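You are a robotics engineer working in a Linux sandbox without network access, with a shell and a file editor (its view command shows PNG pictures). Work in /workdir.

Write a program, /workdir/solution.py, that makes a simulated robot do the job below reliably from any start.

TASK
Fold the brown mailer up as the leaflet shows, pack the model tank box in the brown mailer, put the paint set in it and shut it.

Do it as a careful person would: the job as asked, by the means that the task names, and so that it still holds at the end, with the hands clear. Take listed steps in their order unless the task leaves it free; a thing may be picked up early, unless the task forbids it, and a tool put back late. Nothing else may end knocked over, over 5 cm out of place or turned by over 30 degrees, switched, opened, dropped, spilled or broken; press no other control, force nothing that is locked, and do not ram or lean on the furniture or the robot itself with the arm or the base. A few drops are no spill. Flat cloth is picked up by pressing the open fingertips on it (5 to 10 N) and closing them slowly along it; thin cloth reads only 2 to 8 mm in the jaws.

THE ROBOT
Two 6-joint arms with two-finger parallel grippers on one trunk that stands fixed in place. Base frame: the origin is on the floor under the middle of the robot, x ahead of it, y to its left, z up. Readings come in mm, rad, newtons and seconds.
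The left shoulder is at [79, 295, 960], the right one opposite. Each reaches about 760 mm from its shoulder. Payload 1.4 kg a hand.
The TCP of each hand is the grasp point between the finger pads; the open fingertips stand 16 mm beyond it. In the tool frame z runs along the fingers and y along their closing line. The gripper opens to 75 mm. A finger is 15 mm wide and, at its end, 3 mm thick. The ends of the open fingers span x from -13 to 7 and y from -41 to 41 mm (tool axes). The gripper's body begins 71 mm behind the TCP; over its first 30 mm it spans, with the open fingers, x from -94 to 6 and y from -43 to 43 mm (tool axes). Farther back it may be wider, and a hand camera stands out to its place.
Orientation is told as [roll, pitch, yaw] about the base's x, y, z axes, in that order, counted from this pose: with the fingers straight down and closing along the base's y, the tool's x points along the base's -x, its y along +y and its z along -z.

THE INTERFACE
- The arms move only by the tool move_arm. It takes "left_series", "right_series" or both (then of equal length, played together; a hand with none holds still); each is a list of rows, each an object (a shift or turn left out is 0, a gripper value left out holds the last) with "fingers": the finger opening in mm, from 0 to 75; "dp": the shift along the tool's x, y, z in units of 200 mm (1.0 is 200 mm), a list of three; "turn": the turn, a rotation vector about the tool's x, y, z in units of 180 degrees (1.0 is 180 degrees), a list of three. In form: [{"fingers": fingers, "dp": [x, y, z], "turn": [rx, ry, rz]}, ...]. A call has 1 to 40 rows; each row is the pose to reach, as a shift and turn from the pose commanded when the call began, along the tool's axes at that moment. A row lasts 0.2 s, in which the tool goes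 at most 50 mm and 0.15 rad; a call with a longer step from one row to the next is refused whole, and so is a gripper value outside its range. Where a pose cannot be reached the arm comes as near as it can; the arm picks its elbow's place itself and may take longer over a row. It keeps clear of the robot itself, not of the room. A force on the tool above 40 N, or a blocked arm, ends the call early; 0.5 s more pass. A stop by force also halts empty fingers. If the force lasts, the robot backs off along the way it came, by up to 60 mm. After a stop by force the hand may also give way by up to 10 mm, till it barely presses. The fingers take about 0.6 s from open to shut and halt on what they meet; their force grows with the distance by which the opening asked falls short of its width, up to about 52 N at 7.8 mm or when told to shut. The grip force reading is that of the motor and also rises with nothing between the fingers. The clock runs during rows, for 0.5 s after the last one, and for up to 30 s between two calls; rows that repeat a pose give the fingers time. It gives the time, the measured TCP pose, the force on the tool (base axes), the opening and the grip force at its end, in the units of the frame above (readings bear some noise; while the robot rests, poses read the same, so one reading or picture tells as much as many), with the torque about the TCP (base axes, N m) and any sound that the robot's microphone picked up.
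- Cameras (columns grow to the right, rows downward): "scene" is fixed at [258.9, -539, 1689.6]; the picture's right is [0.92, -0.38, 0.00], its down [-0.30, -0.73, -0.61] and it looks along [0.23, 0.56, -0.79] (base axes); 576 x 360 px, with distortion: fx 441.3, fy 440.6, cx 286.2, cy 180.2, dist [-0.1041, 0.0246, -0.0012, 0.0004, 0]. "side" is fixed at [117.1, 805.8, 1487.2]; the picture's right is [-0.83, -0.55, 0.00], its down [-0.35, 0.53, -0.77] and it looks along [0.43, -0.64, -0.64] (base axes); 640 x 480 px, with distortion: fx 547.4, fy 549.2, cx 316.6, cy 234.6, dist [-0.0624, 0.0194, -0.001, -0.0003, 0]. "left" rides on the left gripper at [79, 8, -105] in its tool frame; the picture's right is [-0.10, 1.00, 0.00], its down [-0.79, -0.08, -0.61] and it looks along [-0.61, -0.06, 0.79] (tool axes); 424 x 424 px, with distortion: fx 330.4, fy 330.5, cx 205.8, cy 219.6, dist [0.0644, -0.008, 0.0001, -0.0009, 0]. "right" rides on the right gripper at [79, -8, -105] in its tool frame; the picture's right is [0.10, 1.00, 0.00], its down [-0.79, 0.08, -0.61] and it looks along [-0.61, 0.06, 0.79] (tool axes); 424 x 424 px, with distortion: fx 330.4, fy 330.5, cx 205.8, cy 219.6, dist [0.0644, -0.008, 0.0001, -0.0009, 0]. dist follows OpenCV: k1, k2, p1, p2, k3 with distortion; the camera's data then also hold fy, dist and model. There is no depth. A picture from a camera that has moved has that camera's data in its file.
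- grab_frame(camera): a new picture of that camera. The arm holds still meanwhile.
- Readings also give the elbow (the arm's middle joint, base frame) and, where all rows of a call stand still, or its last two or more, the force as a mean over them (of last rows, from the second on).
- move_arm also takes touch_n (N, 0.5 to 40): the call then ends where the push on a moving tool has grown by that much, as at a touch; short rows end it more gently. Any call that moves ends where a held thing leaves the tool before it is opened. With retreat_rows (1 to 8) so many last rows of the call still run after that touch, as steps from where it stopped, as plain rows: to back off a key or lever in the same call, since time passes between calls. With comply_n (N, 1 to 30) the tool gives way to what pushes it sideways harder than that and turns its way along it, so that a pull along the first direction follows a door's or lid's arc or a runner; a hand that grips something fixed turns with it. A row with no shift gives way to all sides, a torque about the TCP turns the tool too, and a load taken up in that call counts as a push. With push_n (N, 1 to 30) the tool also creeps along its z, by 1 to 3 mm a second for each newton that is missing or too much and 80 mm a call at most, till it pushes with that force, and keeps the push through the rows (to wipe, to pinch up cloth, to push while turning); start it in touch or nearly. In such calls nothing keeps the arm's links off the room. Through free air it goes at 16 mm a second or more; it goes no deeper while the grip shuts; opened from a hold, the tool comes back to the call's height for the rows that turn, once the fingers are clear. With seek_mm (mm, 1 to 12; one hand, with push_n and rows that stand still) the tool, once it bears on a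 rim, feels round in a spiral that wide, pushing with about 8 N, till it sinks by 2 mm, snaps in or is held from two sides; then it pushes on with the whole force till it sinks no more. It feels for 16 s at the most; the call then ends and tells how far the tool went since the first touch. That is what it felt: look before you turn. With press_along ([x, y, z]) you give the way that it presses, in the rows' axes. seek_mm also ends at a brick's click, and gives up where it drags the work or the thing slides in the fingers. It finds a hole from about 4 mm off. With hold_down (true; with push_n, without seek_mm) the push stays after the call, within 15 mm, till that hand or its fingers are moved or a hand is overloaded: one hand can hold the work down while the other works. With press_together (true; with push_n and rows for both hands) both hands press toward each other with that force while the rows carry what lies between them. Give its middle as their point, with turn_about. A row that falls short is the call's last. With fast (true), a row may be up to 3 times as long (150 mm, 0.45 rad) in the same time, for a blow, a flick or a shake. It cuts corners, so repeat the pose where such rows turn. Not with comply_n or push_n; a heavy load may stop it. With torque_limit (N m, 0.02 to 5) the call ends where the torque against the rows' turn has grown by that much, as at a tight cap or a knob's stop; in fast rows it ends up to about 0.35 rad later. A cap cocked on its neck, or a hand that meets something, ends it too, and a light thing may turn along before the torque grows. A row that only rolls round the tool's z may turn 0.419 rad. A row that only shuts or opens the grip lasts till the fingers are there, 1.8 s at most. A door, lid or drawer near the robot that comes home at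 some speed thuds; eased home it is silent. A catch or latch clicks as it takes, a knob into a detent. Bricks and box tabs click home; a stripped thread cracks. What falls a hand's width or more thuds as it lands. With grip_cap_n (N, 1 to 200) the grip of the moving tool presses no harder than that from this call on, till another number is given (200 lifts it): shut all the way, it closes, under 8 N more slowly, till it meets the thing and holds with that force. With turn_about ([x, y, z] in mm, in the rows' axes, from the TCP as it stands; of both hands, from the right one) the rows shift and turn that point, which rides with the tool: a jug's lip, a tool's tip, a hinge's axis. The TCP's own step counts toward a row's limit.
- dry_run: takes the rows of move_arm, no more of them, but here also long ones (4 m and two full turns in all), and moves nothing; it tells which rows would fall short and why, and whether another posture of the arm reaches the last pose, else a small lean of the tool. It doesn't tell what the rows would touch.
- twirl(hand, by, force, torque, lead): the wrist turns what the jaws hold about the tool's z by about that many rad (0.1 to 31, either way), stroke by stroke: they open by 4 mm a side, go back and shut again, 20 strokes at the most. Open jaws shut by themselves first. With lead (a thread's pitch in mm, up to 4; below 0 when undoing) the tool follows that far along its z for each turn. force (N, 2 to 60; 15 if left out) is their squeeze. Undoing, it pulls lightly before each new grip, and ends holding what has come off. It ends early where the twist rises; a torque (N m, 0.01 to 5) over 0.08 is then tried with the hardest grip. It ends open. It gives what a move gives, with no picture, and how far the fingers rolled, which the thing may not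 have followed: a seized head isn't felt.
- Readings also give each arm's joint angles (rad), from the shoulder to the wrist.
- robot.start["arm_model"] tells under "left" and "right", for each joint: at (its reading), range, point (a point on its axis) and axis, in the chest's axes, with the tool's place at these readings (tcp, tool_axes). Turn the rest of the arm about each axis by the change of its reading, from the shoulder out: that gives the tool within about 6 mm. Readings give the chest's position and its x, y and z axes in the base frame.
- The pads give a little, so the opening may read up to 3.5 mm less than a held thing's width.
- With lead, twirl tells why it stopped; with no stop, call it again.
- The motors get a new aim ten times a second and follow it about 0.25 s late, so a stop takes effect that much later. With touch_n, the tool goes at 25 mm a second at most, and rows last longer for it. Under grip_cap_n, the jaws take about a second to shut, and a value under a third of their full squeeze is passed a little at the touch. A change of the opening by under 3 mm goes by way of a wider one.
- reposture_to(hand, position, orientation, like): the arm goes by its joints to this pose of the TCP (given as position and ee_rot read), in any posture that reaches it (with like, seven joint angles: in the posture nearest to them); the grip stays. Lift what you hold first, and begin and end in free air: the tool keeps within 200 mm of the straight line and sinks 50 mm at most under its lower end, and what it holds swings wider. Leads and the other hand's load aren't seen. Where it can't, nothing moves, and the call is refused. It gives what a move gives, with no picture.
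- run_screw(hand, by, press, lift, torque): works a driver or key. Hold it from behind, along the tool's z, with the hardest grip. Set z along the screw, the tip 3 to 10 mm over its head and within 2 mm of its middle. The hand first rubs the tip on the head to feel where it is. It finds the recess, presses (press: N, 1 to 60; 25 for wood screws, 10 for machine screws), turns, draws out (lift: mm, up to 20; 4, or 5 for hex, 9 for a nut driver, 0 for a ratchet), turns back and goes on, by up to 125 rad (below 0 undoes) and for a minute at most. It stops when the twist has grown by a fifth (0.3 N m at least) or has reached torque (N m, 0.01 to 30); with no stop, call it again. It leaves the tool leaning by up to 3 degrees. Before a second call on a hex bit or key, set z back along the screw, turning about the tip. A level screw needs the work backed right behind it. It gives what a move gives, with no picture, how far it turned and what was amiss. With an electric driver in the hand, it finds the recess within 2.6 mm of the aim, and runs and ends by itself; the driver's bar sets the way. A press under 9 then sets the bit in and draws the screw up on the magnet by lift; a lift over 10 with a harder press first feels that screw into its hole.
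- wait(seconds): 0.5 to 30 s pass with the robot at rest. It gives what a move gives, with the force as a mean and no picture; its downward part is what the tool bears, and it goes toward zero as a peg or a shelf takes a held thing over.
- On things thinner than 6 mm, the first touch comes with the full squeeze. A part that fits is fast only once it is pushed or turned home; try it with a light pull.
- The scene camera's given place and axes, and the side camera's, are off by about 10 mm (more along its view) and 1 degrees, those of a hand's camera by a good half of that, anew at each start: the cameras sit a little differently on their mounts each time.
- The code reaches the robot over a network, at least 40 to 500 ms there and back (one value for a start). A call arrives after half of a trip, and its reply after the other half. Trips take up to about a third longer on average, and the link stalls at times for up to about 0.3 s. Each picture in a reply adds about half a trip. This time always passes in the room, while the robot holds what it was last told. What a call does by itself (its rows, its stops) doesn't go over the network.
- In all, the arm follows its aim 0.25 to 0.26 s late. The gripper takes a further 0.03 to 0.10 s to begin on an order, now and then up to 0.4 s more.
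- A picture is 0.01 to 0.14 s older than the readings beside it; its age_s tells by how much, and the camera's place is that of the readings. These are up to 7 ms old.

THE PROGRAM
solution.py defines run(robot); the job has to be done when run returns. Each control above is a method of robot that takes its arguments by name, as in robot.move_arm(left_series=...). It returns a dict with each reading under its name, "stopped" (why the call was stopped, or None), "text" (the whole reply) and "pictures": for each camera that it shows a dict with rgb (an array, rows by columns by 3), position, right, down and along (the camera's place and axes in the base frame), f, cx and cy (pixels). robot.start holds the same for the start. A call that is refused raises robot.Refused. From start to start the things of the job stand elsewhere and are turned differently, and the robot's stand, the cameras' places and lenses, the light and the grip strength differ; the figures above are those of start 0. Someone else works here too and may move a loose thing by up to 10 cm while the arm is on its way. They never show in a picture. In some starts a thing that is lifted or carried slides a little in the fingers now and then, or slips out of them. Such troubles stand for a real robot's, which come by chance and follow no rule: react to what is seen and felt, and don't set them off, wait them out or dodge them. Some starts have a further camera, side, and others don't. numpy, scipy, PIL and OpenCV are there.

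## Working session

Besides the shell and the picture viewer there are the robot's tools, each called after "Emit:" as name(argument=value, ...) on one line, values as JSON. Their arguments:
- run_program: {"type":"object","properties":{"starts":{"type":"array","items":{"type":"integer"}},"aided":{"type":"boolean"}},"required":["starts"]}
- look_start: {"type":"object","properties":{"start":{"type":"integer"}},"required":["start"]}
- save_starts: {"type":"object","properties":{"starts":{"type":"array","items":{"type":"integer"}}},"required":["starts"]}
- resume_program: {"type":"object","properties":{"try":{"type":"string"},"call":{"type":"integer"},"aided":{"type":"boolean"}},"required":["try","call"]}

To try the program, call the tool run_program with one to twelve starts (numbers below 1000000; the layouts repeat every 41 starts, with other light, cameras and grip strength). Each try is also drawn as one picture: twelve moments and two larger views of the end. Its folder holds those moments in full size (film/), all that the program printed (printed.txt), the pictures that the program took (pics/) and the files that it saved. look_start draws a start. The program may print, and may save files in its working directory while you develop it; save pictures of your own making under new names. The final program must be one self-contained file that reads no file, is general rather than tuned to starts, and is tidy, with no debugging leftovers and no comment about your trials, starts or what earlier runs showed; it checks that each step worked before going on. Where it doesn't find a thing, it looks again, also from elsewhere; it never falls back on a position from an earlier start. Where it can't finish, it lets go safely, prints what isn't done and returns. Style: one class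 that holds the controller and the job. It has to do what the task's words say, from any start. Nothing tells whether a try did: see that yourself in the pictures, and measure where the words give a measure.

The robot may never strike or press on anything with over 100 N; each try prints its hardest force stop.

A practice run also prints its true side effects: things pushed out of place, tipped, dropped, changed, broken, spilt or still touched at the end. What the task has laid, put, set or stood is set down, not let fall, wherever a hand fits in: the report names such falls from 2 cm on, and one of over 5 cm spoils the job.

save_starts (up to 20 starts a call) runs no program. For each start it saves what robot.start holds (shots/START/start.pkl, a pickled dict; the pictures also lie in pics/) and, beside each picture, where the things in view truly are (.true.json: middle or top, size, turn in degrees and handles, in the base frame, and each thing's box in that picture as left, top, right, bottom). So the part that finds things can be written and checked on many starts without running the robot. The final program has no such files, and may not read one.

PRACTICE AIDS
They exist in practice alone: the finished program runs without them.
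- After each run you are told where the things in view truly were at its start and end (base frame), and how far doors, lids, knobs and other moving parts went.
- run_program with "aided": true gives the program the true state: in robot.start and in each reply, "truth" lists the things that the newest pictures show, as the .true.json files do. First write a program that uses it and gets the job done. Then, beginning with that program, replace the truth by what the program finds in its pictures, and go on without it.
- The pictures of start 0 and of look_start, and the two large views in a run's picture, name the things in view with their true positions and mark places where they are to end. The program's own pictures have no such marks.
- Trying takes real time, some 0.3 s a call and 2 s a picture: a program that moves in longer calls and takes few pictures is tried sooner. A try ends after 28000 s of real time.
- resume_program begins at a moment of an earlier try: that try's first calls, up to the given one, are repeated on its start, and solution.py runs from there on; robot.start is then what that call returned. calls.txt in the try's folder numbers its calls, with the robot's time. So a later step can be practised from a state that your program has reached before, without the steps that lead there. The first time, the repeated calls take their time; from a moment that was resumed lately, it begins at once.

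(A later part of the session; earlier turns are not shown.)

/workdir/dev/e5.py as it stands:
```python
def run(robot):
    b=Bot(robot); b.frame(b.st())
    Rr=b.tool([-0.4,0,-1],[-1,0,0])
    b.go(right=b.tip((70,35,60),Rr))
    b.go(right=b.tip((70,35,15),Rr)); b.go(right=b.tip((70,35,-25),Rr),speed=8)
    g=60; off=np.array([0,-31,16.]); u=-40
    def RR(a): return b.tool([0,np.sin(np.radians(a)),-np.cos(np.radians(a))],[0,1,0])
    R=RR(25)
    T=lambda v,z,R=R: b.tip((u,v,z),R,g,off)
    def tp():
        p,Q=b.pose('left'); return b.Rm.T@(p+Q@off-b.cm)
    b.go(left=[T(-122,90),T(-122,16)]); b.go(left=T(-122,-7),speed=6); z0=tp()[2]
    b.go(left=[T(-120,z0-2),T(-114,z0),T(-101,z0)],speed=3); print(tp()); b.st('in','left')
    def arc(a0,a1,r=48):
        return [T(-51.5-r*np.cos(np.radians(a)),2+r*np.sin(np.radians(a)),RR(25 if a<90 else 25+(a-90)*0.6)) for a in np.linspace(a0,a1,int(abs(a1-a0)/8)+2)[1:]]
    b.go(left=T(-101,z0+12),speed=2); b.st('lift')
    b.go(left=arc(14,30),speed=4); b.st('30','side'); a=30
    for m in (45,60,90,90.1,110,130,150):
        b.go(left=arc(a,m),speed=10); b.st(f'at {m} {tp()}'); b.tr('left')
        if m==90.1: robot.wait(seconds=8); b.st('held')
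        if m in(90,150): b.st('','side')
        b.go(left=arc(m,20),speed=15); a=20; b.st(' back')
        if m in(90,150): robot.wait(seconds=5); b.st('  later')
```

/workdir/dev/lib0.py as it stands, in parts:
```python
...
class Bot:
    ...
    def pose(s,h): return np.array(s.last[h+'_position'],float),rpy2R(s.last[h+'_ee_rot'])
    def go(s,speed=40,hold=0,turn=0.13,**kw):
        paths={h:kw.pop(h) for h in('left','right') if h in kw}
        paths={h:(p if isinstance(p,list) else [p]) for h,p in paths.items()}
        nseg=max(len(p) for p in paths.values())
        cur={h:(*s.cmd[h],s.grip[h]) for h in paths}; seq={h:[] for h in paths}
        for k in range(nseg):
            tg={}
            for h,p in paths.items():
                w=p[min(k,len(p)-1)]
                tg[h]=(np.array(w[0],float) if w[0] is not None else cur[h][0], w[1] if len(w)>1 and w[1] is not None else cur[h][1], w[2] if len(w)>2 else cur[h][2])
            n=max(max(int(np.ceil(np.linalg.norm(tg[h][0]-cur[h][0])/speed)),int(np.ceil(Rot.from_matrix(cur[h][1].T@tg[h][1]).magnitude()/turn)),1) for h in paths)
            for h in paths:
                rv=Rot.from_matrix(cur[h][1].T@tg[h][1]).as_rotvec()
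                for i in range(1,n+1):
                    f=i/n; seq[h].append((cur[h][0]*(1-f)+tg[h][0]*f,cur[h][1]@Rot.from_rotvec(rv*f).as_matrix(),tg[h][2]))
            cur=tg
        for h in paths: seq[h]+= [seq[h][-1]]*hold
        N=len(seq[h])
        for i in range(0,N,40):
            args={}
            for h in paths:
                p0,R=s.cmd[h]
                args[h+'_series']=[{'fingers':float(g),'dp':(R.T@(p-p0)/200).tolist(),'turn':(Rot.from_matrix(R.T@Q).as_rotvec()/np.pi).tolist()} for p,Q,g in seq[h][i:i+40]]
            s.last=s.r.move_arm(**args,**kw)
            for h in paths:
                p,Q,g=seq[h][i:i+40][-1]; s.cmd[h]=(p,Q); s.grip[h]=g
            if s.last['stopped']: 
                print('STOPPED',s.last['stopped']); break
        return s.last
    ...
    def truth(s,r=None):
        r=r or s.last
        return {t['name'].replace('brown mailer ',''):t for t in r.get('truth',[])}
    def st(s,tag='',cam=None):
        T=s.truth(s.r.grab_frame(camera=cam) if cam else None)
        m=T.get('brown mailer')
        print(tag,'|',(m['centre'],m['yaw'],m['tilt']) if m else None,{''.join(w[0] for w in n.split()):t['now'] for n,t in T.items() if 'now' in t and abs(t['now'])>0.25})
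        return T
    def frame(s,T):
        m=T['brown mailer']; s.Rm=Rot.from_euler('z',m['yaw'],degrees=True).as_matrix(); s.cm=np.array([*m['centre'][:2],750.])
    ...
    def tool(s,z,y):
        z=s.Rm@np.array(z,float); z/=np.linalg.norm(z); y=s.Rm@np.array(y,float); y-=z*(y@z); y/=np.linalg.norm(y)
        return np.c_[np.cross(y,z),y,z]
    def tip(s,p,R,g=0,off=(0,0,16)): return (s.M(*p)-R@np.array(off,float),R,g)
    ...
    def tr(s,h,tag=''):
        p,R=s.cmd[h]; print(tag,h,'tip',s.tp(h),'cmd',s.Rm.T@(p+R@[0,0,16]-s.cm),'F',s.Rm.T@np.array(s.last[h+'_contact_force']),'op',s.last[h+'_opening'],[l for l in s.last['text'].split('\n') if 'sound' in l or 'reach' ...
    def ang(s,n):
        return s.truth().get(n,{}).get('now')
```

Emit:
run_program(starts=[6], aided=true)

```text
start 6: the program ran to its end; ended at 73 s after 29 calls; force stops 0; side effects: mailer is still touched; picture: runs/008_start6/film.png
truly, at the start (base frame, mm): brown mailer middle [359.0, -21.0, 751.0], turned -83.0 degrees; model tank box middle [369.0, 354.0, 760.0], turned -59.0 degrees; brown mailer inside top [363.0, -20.0, 753.0], turned -83.0 degrees; paint set middle [631.0, -86.0, 758.0], turned -169.0 degrees; brown mailer left wall top middle [342.0, 131.0, 751.0], turned to -0.0 degrees (shut 90.0, open 0.0); brown mailer right front ear middle [292.0, -137.0, 751.0], turned to -0.0 degrees (shut 90.0, open 0.0); brown mailer left inner wall middle [338.0, 164.0, 751.0], turned to -0.0 degrees (shut 90.0, open 0.0); brown mailer left outer wall middle [346.0, 97.0, 751.0], turned to 0.0 degrees (shut 90.0, open 0.0); brown mailer right outer wall middle [373.0, -139.0, 751.0], turned to 0.0 degrees (shut 90.0, open 0.0); brown mailer left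 front ear middle [267.0, 77.0, 751.0], turned to -0.0 degrees (shut 90.0, open 0.0); brown mailer front wall middle [278.0, -30.0, 751.0], turned to 0.0 degrees (shut 90.0, open 0.0); brown mailer right wall top middle [377.0, -173.0, 751.0], turned to -0.0 degrees (shut 90.0, open 0.0); brown mailer right inner wall middle [381.0, -206.0, 751.0], turned to -0.0 degrees (shut 90.0, open 0.0); brown mailer left back ear middle [427.0, 95.0, 751.0], turned to 0.0 degrees (shut 90.0, open 0.0); brown mailer right back ear middle [452.0, -119.0, 751.0], turned to 0.0 degrees (shut 90.0, open 0.0); brown mailer back wall middle [441.0, -12.0, 751.0], turned to -0.0 degrees (shut 90.0, open 0.0)
truly, at the end (base frame, mm): brown mailer middle [364.0, -16.0, 751.0], turned -86.0 degrees; model tank box middle [369.0, 354.0, 760.0], turned -59.0 degrees; brown mailer inside top [368.0, -16.0, 753.0], turned -86.0 degrees; paint set middle [633.0, -91.0, 758.0], turned -165.0 degrees; brown mailer right back ear middle [452.0, -118.0, 752.0], turned to 0.0 degrees (shut 90.0, open 0.0); brown mailer front wall middle [283.0, -22.0, 752.0], turned to -0.0 degrees (shut 90.0, open 0.0); brown mailer right outer wall middle [372.0, -135.0, 752.0], turned to 0.0 degrees (shut 90.0, open 0.0); brown mailer back wall middle [446.0, -11.0, 751.0], turned to 0.0 degrees (shut 90.0, open 0.0); brown mailer right wall top middle [375.0, -169.0, 752.0], turned to -0.0 degrees (shut 90.0, open 0.0); brown mailer left front ear middle [276.0, 86.0, 752.0], turned to -0.0 degrees (shut 90.0, open 0.0); brown mailer right inner wall middle [377.0, -202.0, 752.0], turned to -0.0 degrees (shut 90.0, open 0.0); brown mailer right front ear middle [291.0, -129.0, 752.0], turned to 0.0 degrees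 (shut 90.0, open 0.0); brown mailer left outer wall middle [356.0, 103.0, 752.0], turned to -0.0 degrees (shut 90.0, open 0.0); brown mailer right lid wing middle [533.0, -104.0, 751.0], turned to 0.0 degrees (shut 90.0, open 0.0); brown mailer lid middle [526.0, -5.0, 752.0], turned to -0.0 degrees (shut 90.0, open 0.0); brown mailer left wall top middle [354.0, 136.0, 752.0], turned to -0.0 degrees (shut 90.0, open 0.0)
truly, parts that move: brown mailer left wall top turns from 90 (shut) to 0 (open) degrees: -0 at the start, -0 to -0 on the way, -0 at the end; brown mailer right front ear turns from 90 (shut) to 0 (open) degrees: -0 at the start, -0 to -0 on the way, 0 at the end; brown mailer left inner wall turns from 90 (shut) to 0 (open) degrees: -0 at the start, -0 to -0 on the way, -0 at the end; brown mailer left outer wall turns from 90 (shut) to 0 (open) degrees: 0 at the start, 0 to 0 on the way, -0 at the end; brown mailer right outer wall turns from 90 (shut) to 0 (open) degrees: 0 at the start, 0 to 0 on the way, 0 at the end; brown mailer left front ear turns from 90 (shut) to 0 (open) degrees: -0 at the start, -0 to -0 on the way, -0 at the end; brown mailer front wall turns from 90 (shut) to 0 (open) degrees: 0 at the start, 0 to 0 on the way, -0 at the end; brown mailer right wall top turns from 90 (shut) to 0 (open) degrees: -0 at the start, -0 to -0 on the way, -0 at the end
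 | ([359.0, -21.0, 751.0], -83.0, 0) {}
[ -42.7 -108.2    2.1]
in | ([364.0, -17.0, 751.0], -86.0, 0) {}
lift | ([364.0, -17.0, 751.0], -86.0, 0) {}
30 | ([364.0, -17.0, 751.0], -86.0, 0) {}
at 45 [-42.4 -89.2  29. ] | ([364.0, -17.0, 751.0], -86.0, 0) {}
 left tip [-42.2 -61.   41.8] cmd [-40.  -57.3  49. ] F [ 2.1 -0.5 -2.8] op 60.0 []
 back | ([364.0, -17.0, 751.0], -86.0, 0) {}
at 60 [-43.2 -78.5  37.2] | ([364.0, -17.0, 751.0], -86.0, 0) {}
 left tip [-43.  -50.3  50.2] cmd [-40.  -47.4  56.7] F [ 0.7 -0.2 -1.6] op 60.0 []
 back | ([364.0, -17.0, 751.0], -86.0, 0) {}
at 90 [-42.1 -53.   47. ] | ([364.0, -17.0, 751.0], -86.0, 0) {}
 left tip [-42.  -24.9  60.2] cmd [-40.  -23.4  63.1] F [-3.3 -2.1 -0.6] op 60.0 []
 | ([364.0, -17.0, 751.0], -86.0, 0) {}
 back | ([364.0, -17.0, 751.0], -86.0, 0) {}
  later | ([364.0, -17.0, 751.0], -86.0, 0) {}
at 90.1 [-41.2 -53.2  47.9] | ([364.0, -17.0, 751.0], -86.0, 0) {}
 left tip [-41.2 -25.1  61.1] cmd [-40.  -23.3  63.1] F [-1.9 -0.3 -1.1] op 60.0 []
held | ([364.0, -17.0, 751.0], -86.0, 0) {}
 back | ([364.0, -17.0, 751.0], -86.0, 0) {}
at 110 [-39.7 -35.   44.8] | ([364.0, -17.0, 751.0], -86.0, 0) {}
 left tip [-39.8 -10.1  63.2] cmd [-40.  -10.3  65.8] F [ 3.5  1.  -1.1] op 60.0 []
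 back | ([364.0, -17.0, 751.0], -86.0, 0) {}
at 130 [-36.9 -20.   42.7] | ([364.0, -16.0, 751.0], -86.0, 0) {}
 left tip [-37.3   0.5  65.9] cmd [-40.   -0.3  62.2] F [0.1 0.1 1.7] op 60.0 []
 back | ([364.0, -16.0, 751.0], -86.0, 0) {}
at 150 [-37.6  -8.9  28.7] | ([364.0, -16.0, 751.0], -86.0, 0) {}
 left tip [-38.1   6.3  55.7] cmd [-40.    5.1  53.1] F [ 0.3 -0.1  1. ] op 60.0 []
 | ([364.0, -16.0, 751.0], -86.0, 0) {}
 back | ([364.0, -16.0, 751.0], -86.0, 0) {}
  later | ([364.0, -16.0, 751.0], -86.0, 0) {}
```

```bash
cd /workdir; python3 - <<'E'
s=open('dev/e5.py').read()
s=s.replace("""    Rr=b.tool([-0.4,0,-1],[-1,0,0])
    b.go(right=b.tip((70,35,60),Rr))
    b.go(right=b.tip((70,35,15),Rr)); b.go(right=b.tip((70,35,-25),Rr),speed=8)
""","""    Rr=b.tool([-0.6,0,-1],[0,-1,0])
    b.go(right=b.tip((30,45,60),Rr,60))
    b.go(right=b.tip((30,45,15),Rr,60)); b.go(right=b.tip((30,45,-45),Rr,60),speed=10); b.tr('right')
""").replace("u=-40","u=-25").replace("T(-101,z0)","T(-104,z0)").replace("b.go(left=T(-101,z0+12),speed=2); b.st('lift')","b.go(left=T(-103,z0+14),speed=2); b.st('lift')\n    if b.ang('front wall')<3: return").replace("; b.tr('left')","")
open('dev/e5.py','w').write(s)
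E
cat dev/lib0.py dev/e5.py > solution.py
```

```text
(no output)
```

Emit:
run_program(starts=[6], aided=true)

```text
start 6: the program ran to its end; ended at 16 s after 8 calls; force stops 0; side effects: mailer is still touched; mailer back is still touched; picture: runs/009_start6/film.png
truly, at the start (base frame, mm): brown mailer middle [359.0, -21.0, 751.0], turned -83.0 degrees; model tank box middle [369.0, 354.0, 760.0], turned -59.0 degrees; brown mailer inside top [363.0, -20.0, 753.0], turned -83.0 degrees; paint set middle [631.0, -86.0, 758.0], turned -169.0 degrees; brown mailer left wall top middle [342.0, 131.0, 751.0], turned to -0.0 degrees (shut 90.0, open 0.0); brown mailer right front ear middle [292.0, -137.0, 751.0], turned to -0.0 degrees (shut 90.0, open 0.0); brown mailer left inner wall middle [338.0, 164.0, 751.0], turned to -0.0 degrees (shut 90.0, open 0.0); brown mailer left outer wall middle [346.0, 97.0, 751.0], turned to 0.0 degrees (shut 90.0, open 0.0); brown mailer right outer wall middle [373.0, -139.0, 751.0], turned to 0.0 degrees (shut 90.0, open 0.0); brown mailer left front ear middle [267.0, 77.0, 751.0], turned to -0.0 degrees (shut 90.0, open 0.0); brown mailer front wall middle [278.0, -30.0, 751.0], turned to 0.0 degrees (shut 90.0, open 0.0); brown mailer right wall top middle [377.0, -173.0, 751.0], turned to -0.0 degrees (shut 90.0, open 0.0); brown mailer right inner wall middle [381.0, -206.0, 751.0], turned to -0.0 degrees (shut 90.0, open 0.0); brown mailer left back ear middle [427.0, 95.0, 751.0], turned to 0.0 degrees (shut 90.0, open 0.0); brown mailer right back ear middle [452.0, -119.0, 751.0], turned to 0.0 degrees (shut 90.0, open 0.0); brown mailer back wall middle [441.0, -12.0, 751.0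], turned to -0.0 degrees (shut 90.0, open 0.0)
truly, at the end (base frame, mm): brown mailer middle [362.0, -18.0, 751.0], turned -84.0 degrees; model tank box middle [369.0, 354.0, 760.0], turned -59.0 degrees; brown mailer inside top [366.0, -18.0, 753.0], turned -84.0 degrees; paint set middle [631.0, -86.0, 758.0], turned -169.0 degrees; brown mailer front wall middle [281.0, -27.0, 751.0], turned to 0.0 degrees (shut 90.0, open 0.0); brown mailer back wall middle [444.0, -9.0, 751.0], turned to 0.0 degrees (shut 90.0, open 0.0); brown mailer right back ear middle [454.0, -116.0, 752.0], turned to 0.1 degrees (shut 90.0, open 0.0); brown mailer left front ear middle [270.0, 80.0, 752.0], turned to -0.0 degrees (shut 90.0, open 0.0); brown mailer right outer wall middle [375.0, -136.0, 752.0], turned to 0.2 degrees (shut 90.0, open 0.0); brown mailer lid middle [523.0, 0.0, 752.0], turned to 0.0 degrees (shut 90.0, open 0.0); brown mailer right wall top middle [379.0, -170.0, 752.0], turned to -0.0 degrees (shut 90.0, open 0.0); brown mailer left outer wall middle [349.0, 100.0, 751.0], turned to 0.0 degrees (shut 90.0, open 0.0); brown mailer right lid wing middle [534.0, -99.0, 752.0], turned to 0.0 degrees (shut 90.0, open 0.0); brown mailer right front ear middle [294.0, -134.0, 752.0], turned to 0.0 degrees (shut 90.0, open 0.0); brown mailer left back ear middle [430.0, 98.0, 752.0], turned to 0.0 degrees (shut 90.0, open 0.0); brown mailer right inner wall middle [382.0, -203.0, 752.0], turned to -0.0 degrees (shut 90.0, open 0.0)
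truly, parts that move: brown mailer left wall top turns from 90 (shut) to 0 (open) degrees: -0 at the start, -0 to -0 on the way, -0 at the end; brown mailer right front ear turns from 90 (shut) to 0 (open) degrees: -0 at the start, -0 to -0 on the way, 0 at the end; brown mailer left inner wall turns from 90 (shut) to 0 (open) degrees: -0 at the start, -0 to -0 on the way, -0 at the end; brown mailer left outer wall turns from 90 (shut) to 0 (open) degrees: 0 at the start, 0 to 0 on the way, 0 at the end; brown mailer right outer wall turns from 90 (shut) to 0 (open) degrees: 0 at the start, 0 to 0.2 on the way, 0.2 at the end; brown mailer left front ear turns from 90 (shut) to 0 (open) degrees: -0 at the start, -0 to -0 on the way, -0 at the end; brown mailer front wall turns from 90 (shut) to 0 (open) degrees: 0 at the start, 0 to 0.1 on the way, 0 at the end; brown mailer right wall top turns from 90 (shut) to 0 (open) degrees: -0 at the start, -0 to -0 on the way, -0 at the end
 | ([359.0, -21.0, 751.0], -83.0, 0) {}
 right tip [27.8 48.1  3.4] cmd [ 30.  45. -45.] F [ 3.4 -7.  11.6] op 60.3 []
[ -25.4 -111.7    2. ]
in | ([362.0, -18.0, 751.0], -84.0, 0) {}
lift | ([362.0, -18.0, 751.0], -84.0, 0) {}
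```

```bash
cd /workdir; cat > dev/zoom.py <<'E'
import cv2,sys,numpy as np
# zoom.py file x y half
im=cv2.imread(sys.argv[1]); x,y,h=map(int,sys.argv[2:5]); s=640
a=cv2.resize(im,(int(s*im.shape[1]/im.shape[0]),s),interpolation=cv2.INTER_CUBIC); b=cv2.resize(im[y-h:y+h,x-h:x+h],(s,s),interpolation=cv2.INTER_CUBIC)
cv2.imwrite('/tmp/m.png',np.hstack([a,b]))
E
python3 dev/zoom.py $(ls runs/009_start6/pics/*left.png | tail -1) 130 195 50
```

```text
(no output)
```

View /tmp/m.png

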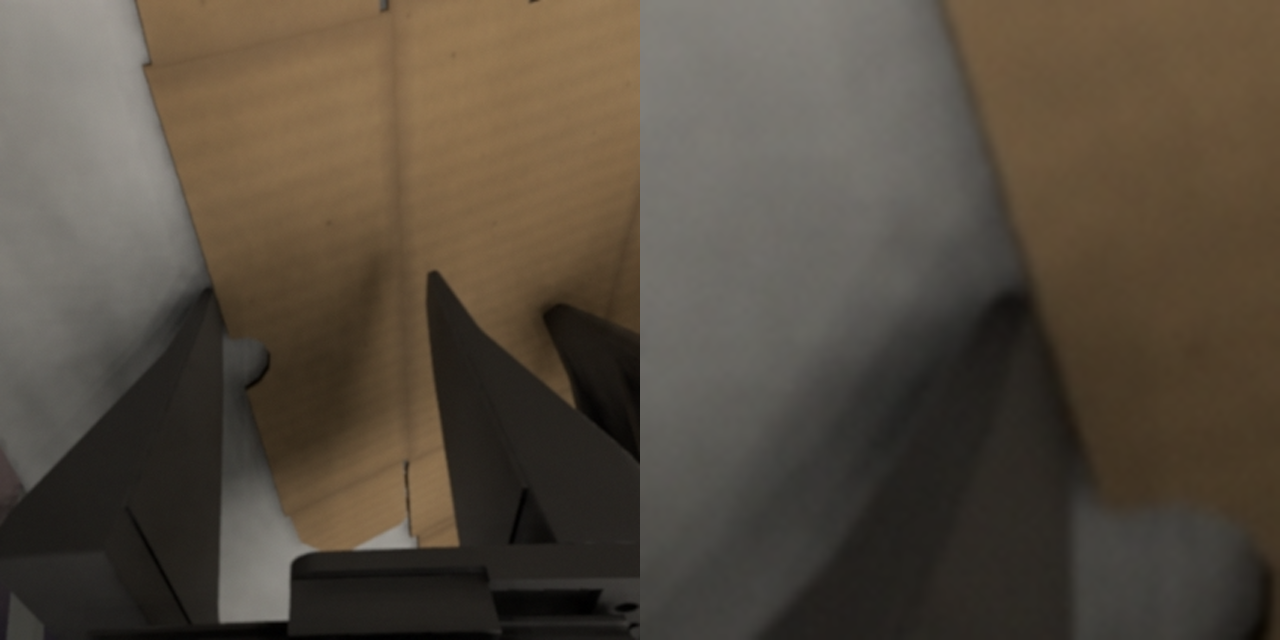

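```bash
cd /workdir; cat >> dev/lib0.py <<'E'
    J6=[0,1,3,4,5,6]
    def fk(s,h,q):
        m=s.r.start['arm_model'][h] if not hasattr(s,'model') else s.model[h]
        R=np.eye(3); t=np.zeros(3); A=[];P=[]
        for j,a in zip(s.J6,q):
            ax=np.array(m['axis'][j]); ax=ax/np.linalg.norm(ax); pt=np.array(m['point'][j])+[0,0,960]
            A.append(R@ax); P.append(R@pt+t)
            Q=cv2.Rodrigues(ax*(a-m['at'][j]))[0]; t=t+R@(pt-Q@pt); R=R@Q
        p=R@(np.array(m['tcp'])+[0,0,960])+t; A=np.array(A);P=np.array(P)
        return p,R@Rot.from_matrix(np.array(m['tool_axes']).T).as_matrix(),np.vstack([np.cross(A,p-P).T,A.T])
    def q(s,h): return np.array(s.last[h+'_joint angles'])[s.J6]
    def ik(s,h,p,R,q=None):
        q=s.q(h) if q is None else q
        for i in range(30):
            a,Q,J=s.fk(h,q); e=np.r_[p-a,cv2.Rodrigues(R@Q.T)[0].ravel()*200]
            if np.linalg.norm(e)<0.01: break
            Jw=J*np.r_[1,1,1,200,200,200][:,None]; d=np.linalg.solve(Jw.T@Jw+np.eye(6)*10,Jw.T@e); q=q+d/max(1,abs(d).max()/0.4)
        return q
    def stiff(s,h,tag=''):
        q=s.q(h); qc=s.ik(h,*s.cmd[h]); p,R,J=s.fk(h,q); J[:3]/=1000
        tau=J.T@np.r_[s.last[h+'_contact_force'],s.last[h+'_torque']]
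        print('ST',tag,h,json.dumps([np.round(q-qc,4).tolist(),np.round(tau,3).tolist(),np.round(p-s.pose(h)[0],1).tolist()]))
E
sed -i '1s/.*/import numpy as np, time, json, pickle, cv2/' dev/lib0.py
python3 - <<'E'
s=open('dev/e5.py').read()
s=s.replace("""    Rr=b.tool([-0.6,0,-1],[0,-1,0])""","""    Rr=b.tool([-0.25,0,-1],[0,-1,0])""")
s=s.replace("""b.go(right=b.tip((30,45,-45),Rr,60),speed=10); b.tr('right')""","""b.go(right=b.tip((30,45,-25),Rr,60),speed=10); b.stiff('right'); b.go(right=b.tip((30,45,-60),Rr,60),speed=10); b.tr('right'); b.stiff('right')""")
s=s.replace("b.go(left=[T(-120,z0-2),T(-114,z0),T(-104,z0)],speed=3); print(tp())","b.stiff('left'); b.go(left=[T(-120,z0-2),T(-114,z0),T(-94,z0)],speed=3); b.stiff('left'); b.stiff('right'); b.tr('left'); print(tp())").replace("T(-103,z0+14),speed=2);","T(-93,z0+20),speed=2); b.stiff('left');").replace("arc(14,30)","arc(25,30)").replace("b.st(' back')","b.st(' back'); b.stiff('left')")
open('dev/e5.py','w').write(s)
E
cat dev/lib0.py dev/e5.py > solution.py
```

```text
(no output)
```

Emit:
run_program(starts=[6], aided=true)

```text
start 6: the program ran to its end; ended at 22 s after 10 calls; force stops 0; side effects: mailer is still touched; picture: runs/010_start6/film.png
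truly, at the start (base frame, mm): brown mailer middle [359.0, -21.0, 751.0], turned -83.0 degrees; model tank box middle [369.0, 354.0, 760.0], turned -59.0 degrees; brown mailer inside top [363.0, -20.0, 753.0], turned -83.0 degrees; paint set middle [631.0, -86.0, 758.0], turned -169.0 degrees; brown mailer left wall top middle [342.0, 131.0, 751.0], turned to -0.0 degrees (shut 90.0, open 0.0); brown mailer right front ear middle [292.0, -137.0, 751.0], turned to -0.0 degrees (shut 90.0, open 0.0); brown mailer left inner wall middle [338.0, 164.0, 751.0], turned to -0.0 degrees (shut 90.0, open 0.0); brown mailer left outer wall middle [346.0, 97.0, 751.0], turned to 0.0 degrees (shut 90.0, open 0.0); brown mailer right outer wall middle [373.0, -139.0, 751.0], turned to 0.0 degrees (shut 90.0, open 0.0); brown mailer left front ear middle [267.0, 77.0, 751.0], turned to -0.0 degrees (shut 90.0, open 0.0); brown mailer front wall middle [278.0, -30.0, 751.0], turned to 0.0 degrees (shut 90.0, open 0.0); brown mailer right wall top middle [377.0, -173.0, 751.0], turned to -0.0 degrees (shut 90.0, open 0.0); brown mailer right inner wall middle [381.0, -206.0, 751.0], turned to -0.0 degrees (shut 90.0, open 0.0); brown mailer left back ear middle [427.0, 95.0, 751.0], turned to 0.0 degrees (shut 90.0, open 0.0); brown mailer right back ear middle [452.0, -119.0, 751.0], turned to 0.0 degrees (shut 90.0, open 0.0); brown mailer back wall middle [441.0, -12.0, 751.0], turned to -0.0 degrees (shut 90.0, open 0.0)
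truly, at the end (base frame, mm): brown mailer middle [360.0, -21.0, 751.0], turned -83.0 degrees; model tank box middle [369.0, 354.0, 760.0], turned -59.0 degrees; brown mailer inside top [364.0, -20.0, 753.0], turned -83.0 degrees; paint set middle [631.0, -86.0, 758.0], turned -169.0 degrees; brown mailer back wall middle [441.0, -11.0, 751.0], turned to 0.0 degrees (shut 90.0, open 0.0); brown mailer right back ear middle [452.0, -118.0, 752.0], turned to 0.0 degrees (shut 90.0, open 0.0); brown mailer right outer wall middle [373.0, -139.0, 751.0], turned to 0.0 degrees (shut 90.0, open 0.0); brown mailer lid middle [521.0, -2.0, 752.0], turned to -0.0 degrees (shut 90.0, open 0.0); brown mailer right wall top middle [377.0, -173.0, 752.0], turned to -0.0 degrees (shut 90.0, open 0.0); brown mailer front wall middle [278.0, -30.0, 752.0], turned to 0.0 degrees (shut 90.0, open 0.0); brown mailer right lid wing middle [532.0, -101.0, 752.0], turned to 0.0 degrees (shut 90.0, open 0.0); brown mailer left back ear middle [427.0, 95.0, 752.0], turned to 0.0 degrees (shut 90.0, open 0.0); brown mailer right front ear middle [292.0, -137.0, 752.0], turned to 0.0 degrees (shut 90.0, open 0.0); brown mailer left outer wall middle [346.0, 98.0, 751.0], turned to 0.0 degrees (shut 90.0, open 0.0); brown mailer right inner wall middle [381.0, -205.0, 752.0], turned to -0.0 degrees (shut 90.0, open 0.0); brown mailer left lid wing middle [510.0, 96.0, 752.0], turned to -0.0 degrees (shut 90.0, open 0.0)
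truly, parts that move: brown mailer left wall top turns from 90 (shut) to 0 (open) degrees: -0 at the start, -0 to -0 on the way, -0 at the end; brown mailer right front ear turns from 90 (shut) to 0 (open) degrees: -0 at the start, -0 to -0 on the way, 0 at the end; brown mailer left inner wall turns from 90 (shut) to 0 (open) degrees: -0 at the start, -0 to -0 on the way, -0 at the end; brown mailer left outer wall turns from 90 (shut) to 0 (open) degrees: 0 at the start, 0 to 0 on the way, 0 at the end; brown mailer right outer wall turns from 90 (shut) to 0 (open) degrees: 0 at the start, 0 to 0 on the way, 0 at the end; brown mailer left front ear turns from 90 (shut) to 0 (open) degrees: -0 at the start, -0 to -0 on the way, 0 at the end; brown mailer front wall turns from 90 (shut) to 0 (open) degrees: 0 at the start, 0 to 0 on the way, 0 at the end; brown mailer right wall top turns from 90 (shut) to 0 (open) degrees: -0 at the start, -0 to -0 on the way, -0 at the end
 | ([359.0, -21.0, 751.0], -83.0, 0) {}
ST  right [[0.0005, -0.0606, -0.0167, 0.0646, 0.0098, 0.0053], [-0.023, -4.138, -1.244, 0.967, -0.066, 0.143], [0.3, 0.0, -0.0]]
 right tip [29.2 47.6  1.1] cmd [ 30.  45. -60.] F [ 5.3 -7.  29.2] op 60.2 []
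ST  right [[0.0025, -0.1346, -0.0333, 0.1651, 0.0098, 0.0103], [-0.287, -9.6, -2.485, 2.624, -0.03, 0.232], [-0.2, -0.1, -0.1]]
ST  left [[-0.3536, -0.3741, -0.1797, 0.5993, -0.22, 0.4776], [-0.657, -0.412, 0.016, 0.387, 0.329, -0.097], [0.1, -0.2, 0.1]]
ST  left [[-0.3499, -0.1554, -0.2675, 0.5043, -0.2116, 0.4695], [0.379, -0.146, -0.351, -0.243, -0.214, 0.144], [-0.0, 0.0, 0.2]]
ST  right [[-0.0025, -0.1326, -0.0363, 0.1661, -0.0042, 0.0193], [-0.595, -10.062, -3.393, 2.048, -0.042, 0.232], [-0.1, -0.1, -0.1]]
 left tip [-127.   -46.6  270. ] cmd [-25.  -65.9 167. ] F [ 1.7 -0.5  0.7] op 60.1 ['left hand out of reach, approached as far as the arm can: row 4 (row 4: joint 4 at its end (1 is at the shoulder); short by 6.0 mm and 0.0 rad)']
[-105.1  -67.8  264. ]
in | ([360.0, -21.0, 751.0], -83.0, 0) {}
ST  left [[-0.3524, -0.1556, -0.2017, 0.4338, -0.2113, 0.4581], [0.105, 0.261, -0.16, -0.403, -0.044, 0.072], [-0.3, 0.1, 0.2]]
lift | ([360.0, -21.0, 751.0], -83.0, 0) {}
```

```bash
cd /workdir; python3 - <<'E'
s=open('dev/lib0.py').read()
s=s.replace("""            if s.last['stopped']: 
""","""            bad=[l for l in s.last['text'].split('\\n') if 'reach' in l or 'short' in l or 'clear' in l]
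            if bad: print('BAD',bad); raise SystemExit
            for l in s.last['text'].split('\\n'):
                if not l.startswith(('left','right','chest','clock')): print('TXT',l)
            if s.last['stopped']: 
""")
s+='''    K=np.array([80,80,80,15,15,15.])
    def push(s,h,w,F,off=(0,0,16)):
        p,R,g=w; q=s.ik(h,p,R); _,_,J=s.fk(h,q); J[:3]/=1000; F=s.Rm@np.array(F,float)
        a,Q,_=s.fk(h,q+J.T@np.r_[F,np.cross(R@np.array(off)/1000,F)]/s.K)
        return a,Q,g
'''
open('dev/lib0.py','w').write(s)
s=open('dev/e5.py').read()
a=s.index("    Rr="); e=s.index("    g=60")
s=s[:a]+"""    Rr=b.tool([-0.7,0,-1],[0,-1,0])
    b.go(right=b.tip((30,45,60),Rr,60))
    b.go(right=b.tip((30,45,15),Rr,60)); b.go(right=[b.tip((30,45,0),Rr,60),b.push('right',b.tip((30,45,3),Rr,60),(0,0,-25))],speed=10); b.tr('right'); b.stiff('right')
"""+s[e:]
s=s.replace("T(-94,z0)]","b.push('left',T(-112,z0),(0,8,0),off)]").replace("T(-93,z0+20),speed=2)","b.push('left',T(-110,z0+20),(0,8,0),off),speed=2)")
open('dev/e5.py','w').write(s)
E
cat dev/lib0.py dev/e5.py > solution.py
```

```text
(no output)
```

Emit:
run_program(starts=[6], aided=true)

```text
start 6: the program ran to its end; ended at 20 s after 8 calls; force stops 0; side effects: mailer is still touched; mailer back is still touched; picture: runs/011_start6/film.png
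truly, at the start (base frame, mm): brown mailer middle [359.0, -21.0, 751.0], turned -83.0 degrees; model tank box middle [369.0, 354.0, 760.0], turned -59.0 degrees; brown mailer inside top [363.0, -20.0, 753.0], turned -83.0 degrees; paint set middle [631.0, -86.0, 758.0], turned -169.0 degrees; brown mailer left wall top middle [342.0, 131.0, 751.0], turned to -0.0 degrees (shut 90.0, open 0.0); brown mailer right front ear middle [292.0, -137.0, 751.0], turned to -0.0 degrees (shut 90.0, open 0.0); brown mailer left inner wall middle [338.0, 164.0, 751.0], turned to -0.0 degrees (shut 90.0, open 0.0); brown mailer left outer wall middle [346.0, 97.0, 751.0], turned to 0.0 degrees (shut 90.0, open 0.0); brown mailer right outer wall middle [373.0, -139.0, 751.0], turned to 0.0 degrees (shut 90.0, open 0.0); brown mailer left front ear middle [267.0, 77.0, 751.0], turned to -0.0 degrees (shut 90.0, open 0.0); brown mailer front wall middle [278.0, -30.0, 751.0], turned to 0.0 degrees (shut 90.0, open 0.0); brown mailer right wall top middle [377.0, -173.0, 751.0], turned to -0.0 degrees (shut 90.0, open 0.0); brown mailer right inner wall middle [381.0, -206.0, 751.0], turned to -0.0 degrees (shut 90.0, open 0.0); brown mailer left back ear middle [427.0, 95.0, 751.0], turned to 0.0 degrees (shut 90.0, open 0.0); brown mailer right back ear middle [452.0, -119.0, 751.0], turned to 0.0 degrees (shut 90.0, open 0.0); brown mailer back wall middle [441.0, -12.0, 751.0], turned to -0.0 degrees (shut 90.0, open 0.0)
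truly, at the end (base frame, mm): brown mailer middle [359.0, -21.0, 751.0], turned -84.0 degrees; model tank box middle [369.0, 354.0, 760.0], turned -59.0 degrees; brown mailer inside top [363.0, -20.0, 753.0], turned -84.0 degrees; paint set middle [631.0, -86.0, 758.0], turned -169.0 degrees; brown mailer back wall middle [441.0, -12.0, 751.0], turned to 0.0 degrees (shut 90.0, open 0.0); brown mailer front wall middle [278.0, -30.0, 751.0], turned to 0.0 degrees (shut 90.0, open 0.0); brown mailer right back ear middle [452.0, -119.0, 751.0], turned to 0.0 degrees (shut 90.0, open 0.0); brown mailer right outer wall middle [373.0, -139.0, 751.0], turned to 0.0 degrees (shut 90.0, open 0.0); brown mailer left front ear middle [267.0, 77.0, 752.0], turned to 0.0 degrees (shut 90.0, open 0.0); brown mailer left outer wall middle [346.0, 97.0, 751.0], turned to 0.0 degrees (shut 90.0, open 0.0); brown mailer right wall top middle [377.0, -173.0, 752.0], turned to -0.0 degrees (shut 90.0, open 0.0); brown mailer lid middle [521.0, -3.0, 752.0], turned to -0.0 degrees (shut 90.0, open 0.0); brown mailer right lid wing middle [532.0, -101.0, 752.0], turned to 0.0 degrees (shut 90.0, open 0.0); brown mailer right front ear middle [292.0, -137.0, 752.0], turned to 0.0 degrees (shut 90.0, open 0.0); brown mailer left wall top middle [342.0, 131.0, 752.0], turned to -0.0 degrees (shut 90.0, open 0.0); brown mailer left back ear middle [427.0, 95.0, 752.0], turned to 0.0 degrees (shut 90.0, open 0.0)
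truly, parts that move: brown mailer left wall top turns from 90 (shut) to 0 (open) degrees: -0 at the start, -0 to -0 on the way, -0 at the end; brown mailer right front ear turns from 90 (shut) to 0 (open) degrees: -0 at the start, -0 to -0 on the way, 0 at the end; brown mailer left inner wall turns from 90 (shut) to 0 (open) degrees: -0 at the start, -0 to -0 on the way, -0 at the end; brown mailer left outer wall turns from 90 (shut) to 0 (open) degrees: 0 at the start, 0 to 0 on the way, 0 at the end; brown mailer right outer wall turns from 90 (shut) to 0 (open) degrees: 0 at the start, 0 to 0 on the way, 0 at the end; brown mailer left front ear turns from 90 (shut) to 0 (open) degrees: -0 at the start, -0 to -0 on the way, 0 at the end; brown mailer front wall turns from 90 (shut) to 0 (open) degrees: 0 at the start, 0 to 0 on the way, 0 at the end; brown mailer right wall top turns from 90 (shut) to 0 (open) degrees: -0 at the start, -0 to -0 on the way, -0 at the end
 | ([359.0, -21.0, 751.0], -83.0, 0) {}
 right tip [31.9 42.   1.5] cmd [ 75.4 -22.8 -63.4] F [-0.   2.2 23.6] op 59.9 []
ST  right [[-0.0013, -0.1266, -0.0693, -0.0666, -0.1013, 0.0217], [-0.372, -9.325, -5.716, -0.832, -1.308, 0.178], [-0.0, 0.2, 0.2]]
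ST  left [[-0.0006, -0.0241, -0.0068, 0.0153, -0.007, 0.0026], [0.055, -2.014, -0.692, 0.359, 0.187, -0.025], [-0.1, -0.5, 0.7]]
ST  left [[0.0316, -0.0027, 0.0098, 0.0428, -0.09, 0.0234], [2.446, -0.193, 0.315, 0.369, -1.096, 0.311], [-0.3, -0.0, 0.0]]
ST  right [[-0.0033, -0.1246, -0.0673, -0.0676, -0.1063, 0.0247], [-0.894, -9.452, -5.672, -0.767, -1.147, 0.215], [-0.7, -0.1, -0.6]]
 left tip [-25.6 -83.5  17.3] cmd [-23.5 -55.6  26.5] F [ 0.5 -7.3  1.4] op 60.5 []
[ -25.5 -111.6    4.2]
in | ([359.0, -21.0, 751.0], -83.0, 0) {}
ST  left [[0.0016, 0.0138, 0.0065, -0.004, -0.0152, 0.0048], [0.214, 0.548, 0.229, -0.109, -0.291, 0.119], [0.1, 0.0, 0.4]]
lift | ([359.0, -21.0, 751.0], -84.0, 0) {}
```

```bash
cd /workdir; sed -i 's/K=np.array(\[80,80,80,15,15,15.\])/K=np.array([78,75,80,12.5,12.5,10.])/' dev/lib0.py
cat > dev/e6.py <<'E'
def run(robot):
    b=Bot(robot); b.frame(b.st())
    Rr=b.tool([-0.7,0,-1],[0,-1,0])
    b.go(right=b.tip((30,45,60),Rr,60))
    b.go(right=b.tip((30,45,15),Rr,60)); b.go(right=[b.tip((30,45,0),Rr,60),b.push('right',b.tip((30,45,3),Rr,60),(0,0,-25))],speed=10)
    g=60; off=np.array([0,-31,16.]); u=-25
    def RR(a): return b.tool([0.15,np.sin(np.radians(a)),-np.cos(np.radians(a))],[0,1,0]) if 0 else b.tool([0,np.sin(np.radians(a)),-np.cos(np.radians(a))],[0,1,0])
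    T=lambda v,z,R: b.tip((u,v,z),R,g,off)
    P=lambda v,z,R,F: b.push('left',T(v,z,R),F,off)
    def tp():
        p,Q=b.pose('left'); return b.Rm.T@(p+Q@off-b.cm)
    good=None
    b.go(left=T(-122,90,RR(25)))
    def lift(t,F):
        R=RR(t)
        b.go(left=[T(-120,30,R),T(-120,14,R)]); b.go(left=P(-120,1,R,(0,0,-4)),speed=6); z0=tp()[2]
        b.go(left=[P(-118,z0,R,(0,2,-1.5)),P(-112,z0,R,(0,F,-2))],speed=3)
        out=[f'{tp()} F{b.Rm.T@np.array(b.last["left_contact_force"])}']
        for z in (3,7,12,20):
            b.go(left=P(-112+z*z/120,z0+z,R,(0,F,1.5)),speed=2); out.append(f'{tp()[1:]} {b.ang("front wall")}')
        print(t,F,z0.round(1),*out)
        return b.ang('front wall')>8
    for t,F in ((12,5),(12,10),(25,5),(40,5),(40,10),(55,6)):
        if lift(t,F):
            good=(t,F); b.go(left=T(-125,8,RR(t)),speed=5); print(' rest',b.ang('front wall'))
        else: b.go(left=T(-125,30,RR(t)),speed=20)
    if not good or not lift(*good): return
    def arc(a0,a1,r=48):
        return [T(-51.5-r*np.cos(np.radians(a)),2+r*np.sin(np.radians(a)),RR(35 if a<90 else 35+(a-90)*0.4)) for a in np.linspace(a0,a1,int(abs(a1-a0)/8)+2)[1:]]
    b.go(left=arc(25,30),speed=4); b.st('30','side'); a=30
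    for m in (45,60,90,90.1,110,130,150):
        b.go(left=arc(a,m),speed=10); b.st(f'at {m} {tp()}')
        if m==90.1: robot.wait(seconds=8); b.st('held')
        if m in(90,150): b.st('','side')
        b.go(left=arc(m,20),speed=15); a=20; b.st(' back')
        if m in(90,150): b.last=robot.wait(seconds=5); b.st('  later')
E
cat dev/lib0.py dev/e6.py > solution.py
```

```text
(no output)
```

Emit:
run_program(starts=[6], aided=true)

```text
start 6: the program ran to its end; ended at 56 s after 30 calls; force stops 0; side effects: mailer is still touched; picture: runs/012_start6/film.png
truly, at the start (base frame, mm): brown mailer middle [359.0, -21.0, 751.0], turned -83.0 degrees; model tank box middle [369.0, 354.0, 760.0], turned -59.0 degrees; brown mailer inside top [363.0, -20.0, 753.0], turned -83.0 degrees; paint set middle [631.0, -86.0, 758.0], turned -169.0 degrees; brown mailer left wall top middle [342.0, 131.0, 751.0], turned to -0.0 degrees (shut 90.0, open 0.0); brown mailer right front ear middle [292.0, -137.0, 751.0], turned to -0.0 degrees (shut 90.0, open 0.0); brown mailer left inner wall middle [338.0, 164.0, 751.0], turned to -0.0 degrees (shut 90.0, open 0.0); brown mailer left outer wall middle [346.0, 97.0, 751.0], turned to 0.0 degrees (shut 90.0, open 0.0); brown mailer right outer wall middle [373.0, -139.0, 751.0], turned to 0.0 degrees (shut 90.0, open 0.0); brown mailer left front ear middle [267.0, 77.0, 751.0], turned to -0.0 degrees (shut 90.0, open 0.0); brown mailer front wall middle [278.0, -30.0, 751.0], turned to 0.0 degrees (shut 90.0, open 0.0); brown mailer right wall top middle [377.0, -173.0, 751.0], turned to -0.0 degrees (shut 90.0, open 0.0); brown mailer right inner wall middle [381.0, -206.0, 751.0],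 turned to -0.0 degrees (shut 90.0, open 0.0); brown mailer left back ear middle [427.0, 95.0, 751.0], turned to 0.0 degrees (shut 90.0, open 0.0); brown mailer right back ear middle [452.0, -119.0, 751.0], turned to 0.0 degrees (shut 90.0, open 0.0); brown mailer back wall middle [441.0, -12.0, 751.0], turned to -0.0 degrees (shut 90.0, open 0.0)
truly, at the end (base frame, mm): brown mailer middle [363.0, -20.0, 751.0], turned -86.0 degrees; model tank box middle [369.0, 354.0, 760.0], turned -59.0 degrees; brown mailer inside top [367.0, -19.0, 753.0], turned -86.0 degrees; paint set middle [633.0, -90.0, 758.0], turned -165.0 degrees; brown mailer front wall middle [282.0, -26.0, 751.0], turned to 0.0 degrees (shut 90.0, open 0.0); brown mailer back wall middle [445.0, -13.0, 751.0], turned to 0.0 degrees (shut 90.0, open 0.0); brown mailer right back ear middle [452.0, -120.0, 752.0], turned to 0.0 degrees (shut 90.0, open 0.0); brown mailer right outer wall middle [372.0, -138.0, 752.0], turned to 0.0 degrees (shut 90.0, open 0.0); brown mailer left front ear middle [274.0, 81.0, 752.0], turned to 0.0 degrees (shut 90.0, open 0.0); brown mailer right wall top middle [375.0, -172.0, 752.0], turned to -0.0 degrees (shut 90.0, open 0.0); brown mailer lid middle [525.0, -7.0, 752.0], turned to -0.0 degrees (shut 90.0, open 0.0); brown mailer right lid wing middle [533.0, -106.0, 752.0], turned to 0.0 degrees (shut 90.0, open 0.0); brown mailer right front ear middle [291.0, -133.0, 752.0], turned to 0.0 degrees (shut 90.0, open 0.0); brown mailer left back ear middle [435.0, 94.0, 752.0], turned to 0.0 degrees (shut 90.0, open 0.0); brown mailer left outer wall middle [354.0, 99.0, 752.0], turned to 0.1 degrees (shut 90.0, open 0.0); brown mailer right inner wall middle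 [378.0, -205.0, 752.0], turned to -0.0 degrees (shut 90.0, open 0.0)
truly, parts that move: brown mailer left wall top turns from 90 (shut) to 0 (open) degrees: -0 at the start, -0 to -0 on the way, -0 at the end; brown mailer right front ear turns from 90 (shut) to 0 (open) degrees: -0 at the start, -0 to -0 on the way, 0 at the end; brown mailer left inner wall turns from 90 (shut) to 0 (open) degrees: -0 at the start, -0 to -0 on the way, -0 at the end; brown mailer left outer wall turns from 90 (shut) to 0 (open) degrees: 0 at the start, 0 to 0.1 on the way, 0.1 at the end; brown mailer right outer wall turns from 90 (shut) to 0 (open) degrees: 0 at the start, 0 to 0 on the way, 0 at the end; brown mailer left front ear turns from 90 (shut) to 0 (open) degrees: -0 at the start, -0 to -0 on the way, 0 at the end; brown mailer front wall turns from 90 (shut) to 0 (open) degrees: 0 at the start, 0 to 12.3 on the way, 0 at the end; brown mailer right wall top turns from 90 (shut) to 0 (open) degrees: -0 at the start, -0 to -0 on the way, -0 at the end
 | ([359.0, -21.0, 751.0], -83.0, 0) {}
12 5 1.4 [ -26.4 -113.6    1.6] F[-2.8 -5.6  1.2] [-113.1    4.8] 2.5 [-113.     4.9] 2.6 [-91.5  14.4] 1.0 [-88.4  21.2] 1.0
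12 10 1.5 [ -27.6 -110.8    2.1] F[-1.3 -8.8  0.5] [-109.3    4.4] 2.7 [-108.9    4.7] 2.8 [-108.4    8.2] 6.1 [-105.8   14.8] 12.3
 rest 0.0
25 5 1.6 [ -26.8 -109.3    2.3] F[-2.6 -4.1  0.4] [-108.7    3.5] 0.0 [-94.9  11.7] 0.0 [-92.   15.9] 0.0 [-91.   23.4] 0.0
BAD ["left hand out of reach, approached as far as the arm can: row 2 (row 2: the arm would meet the robot's body; short by 6.0 mm and 0.0 rad)"]
```

```bash
cd /workdir
python3 - <<'E'
s=open('dev/e6.py').read()
a=s.index("    for t,F in ((12,5)"); e=s.index("    def arc")
s=s[:a]+"    if not lift(12,11): return\n    b.frame(b.truth())\n"+s[e:]
s=s.replace("RR(35 if a<90 else 35+(a-90)*0.4)","RR(12+a*0.15 if a<90 else 25+(a-90)*0.6)").replace("arc(25,30),speed=4","arc(18,30),speed=3").replace("T(-122,90,RR(25))","T(-122,90,RR(12))")
open('dev/e6.py','w').write(s)
E
cat dev/lib0.py dev/e6.py > solution.py
```

```text
(no output)
```

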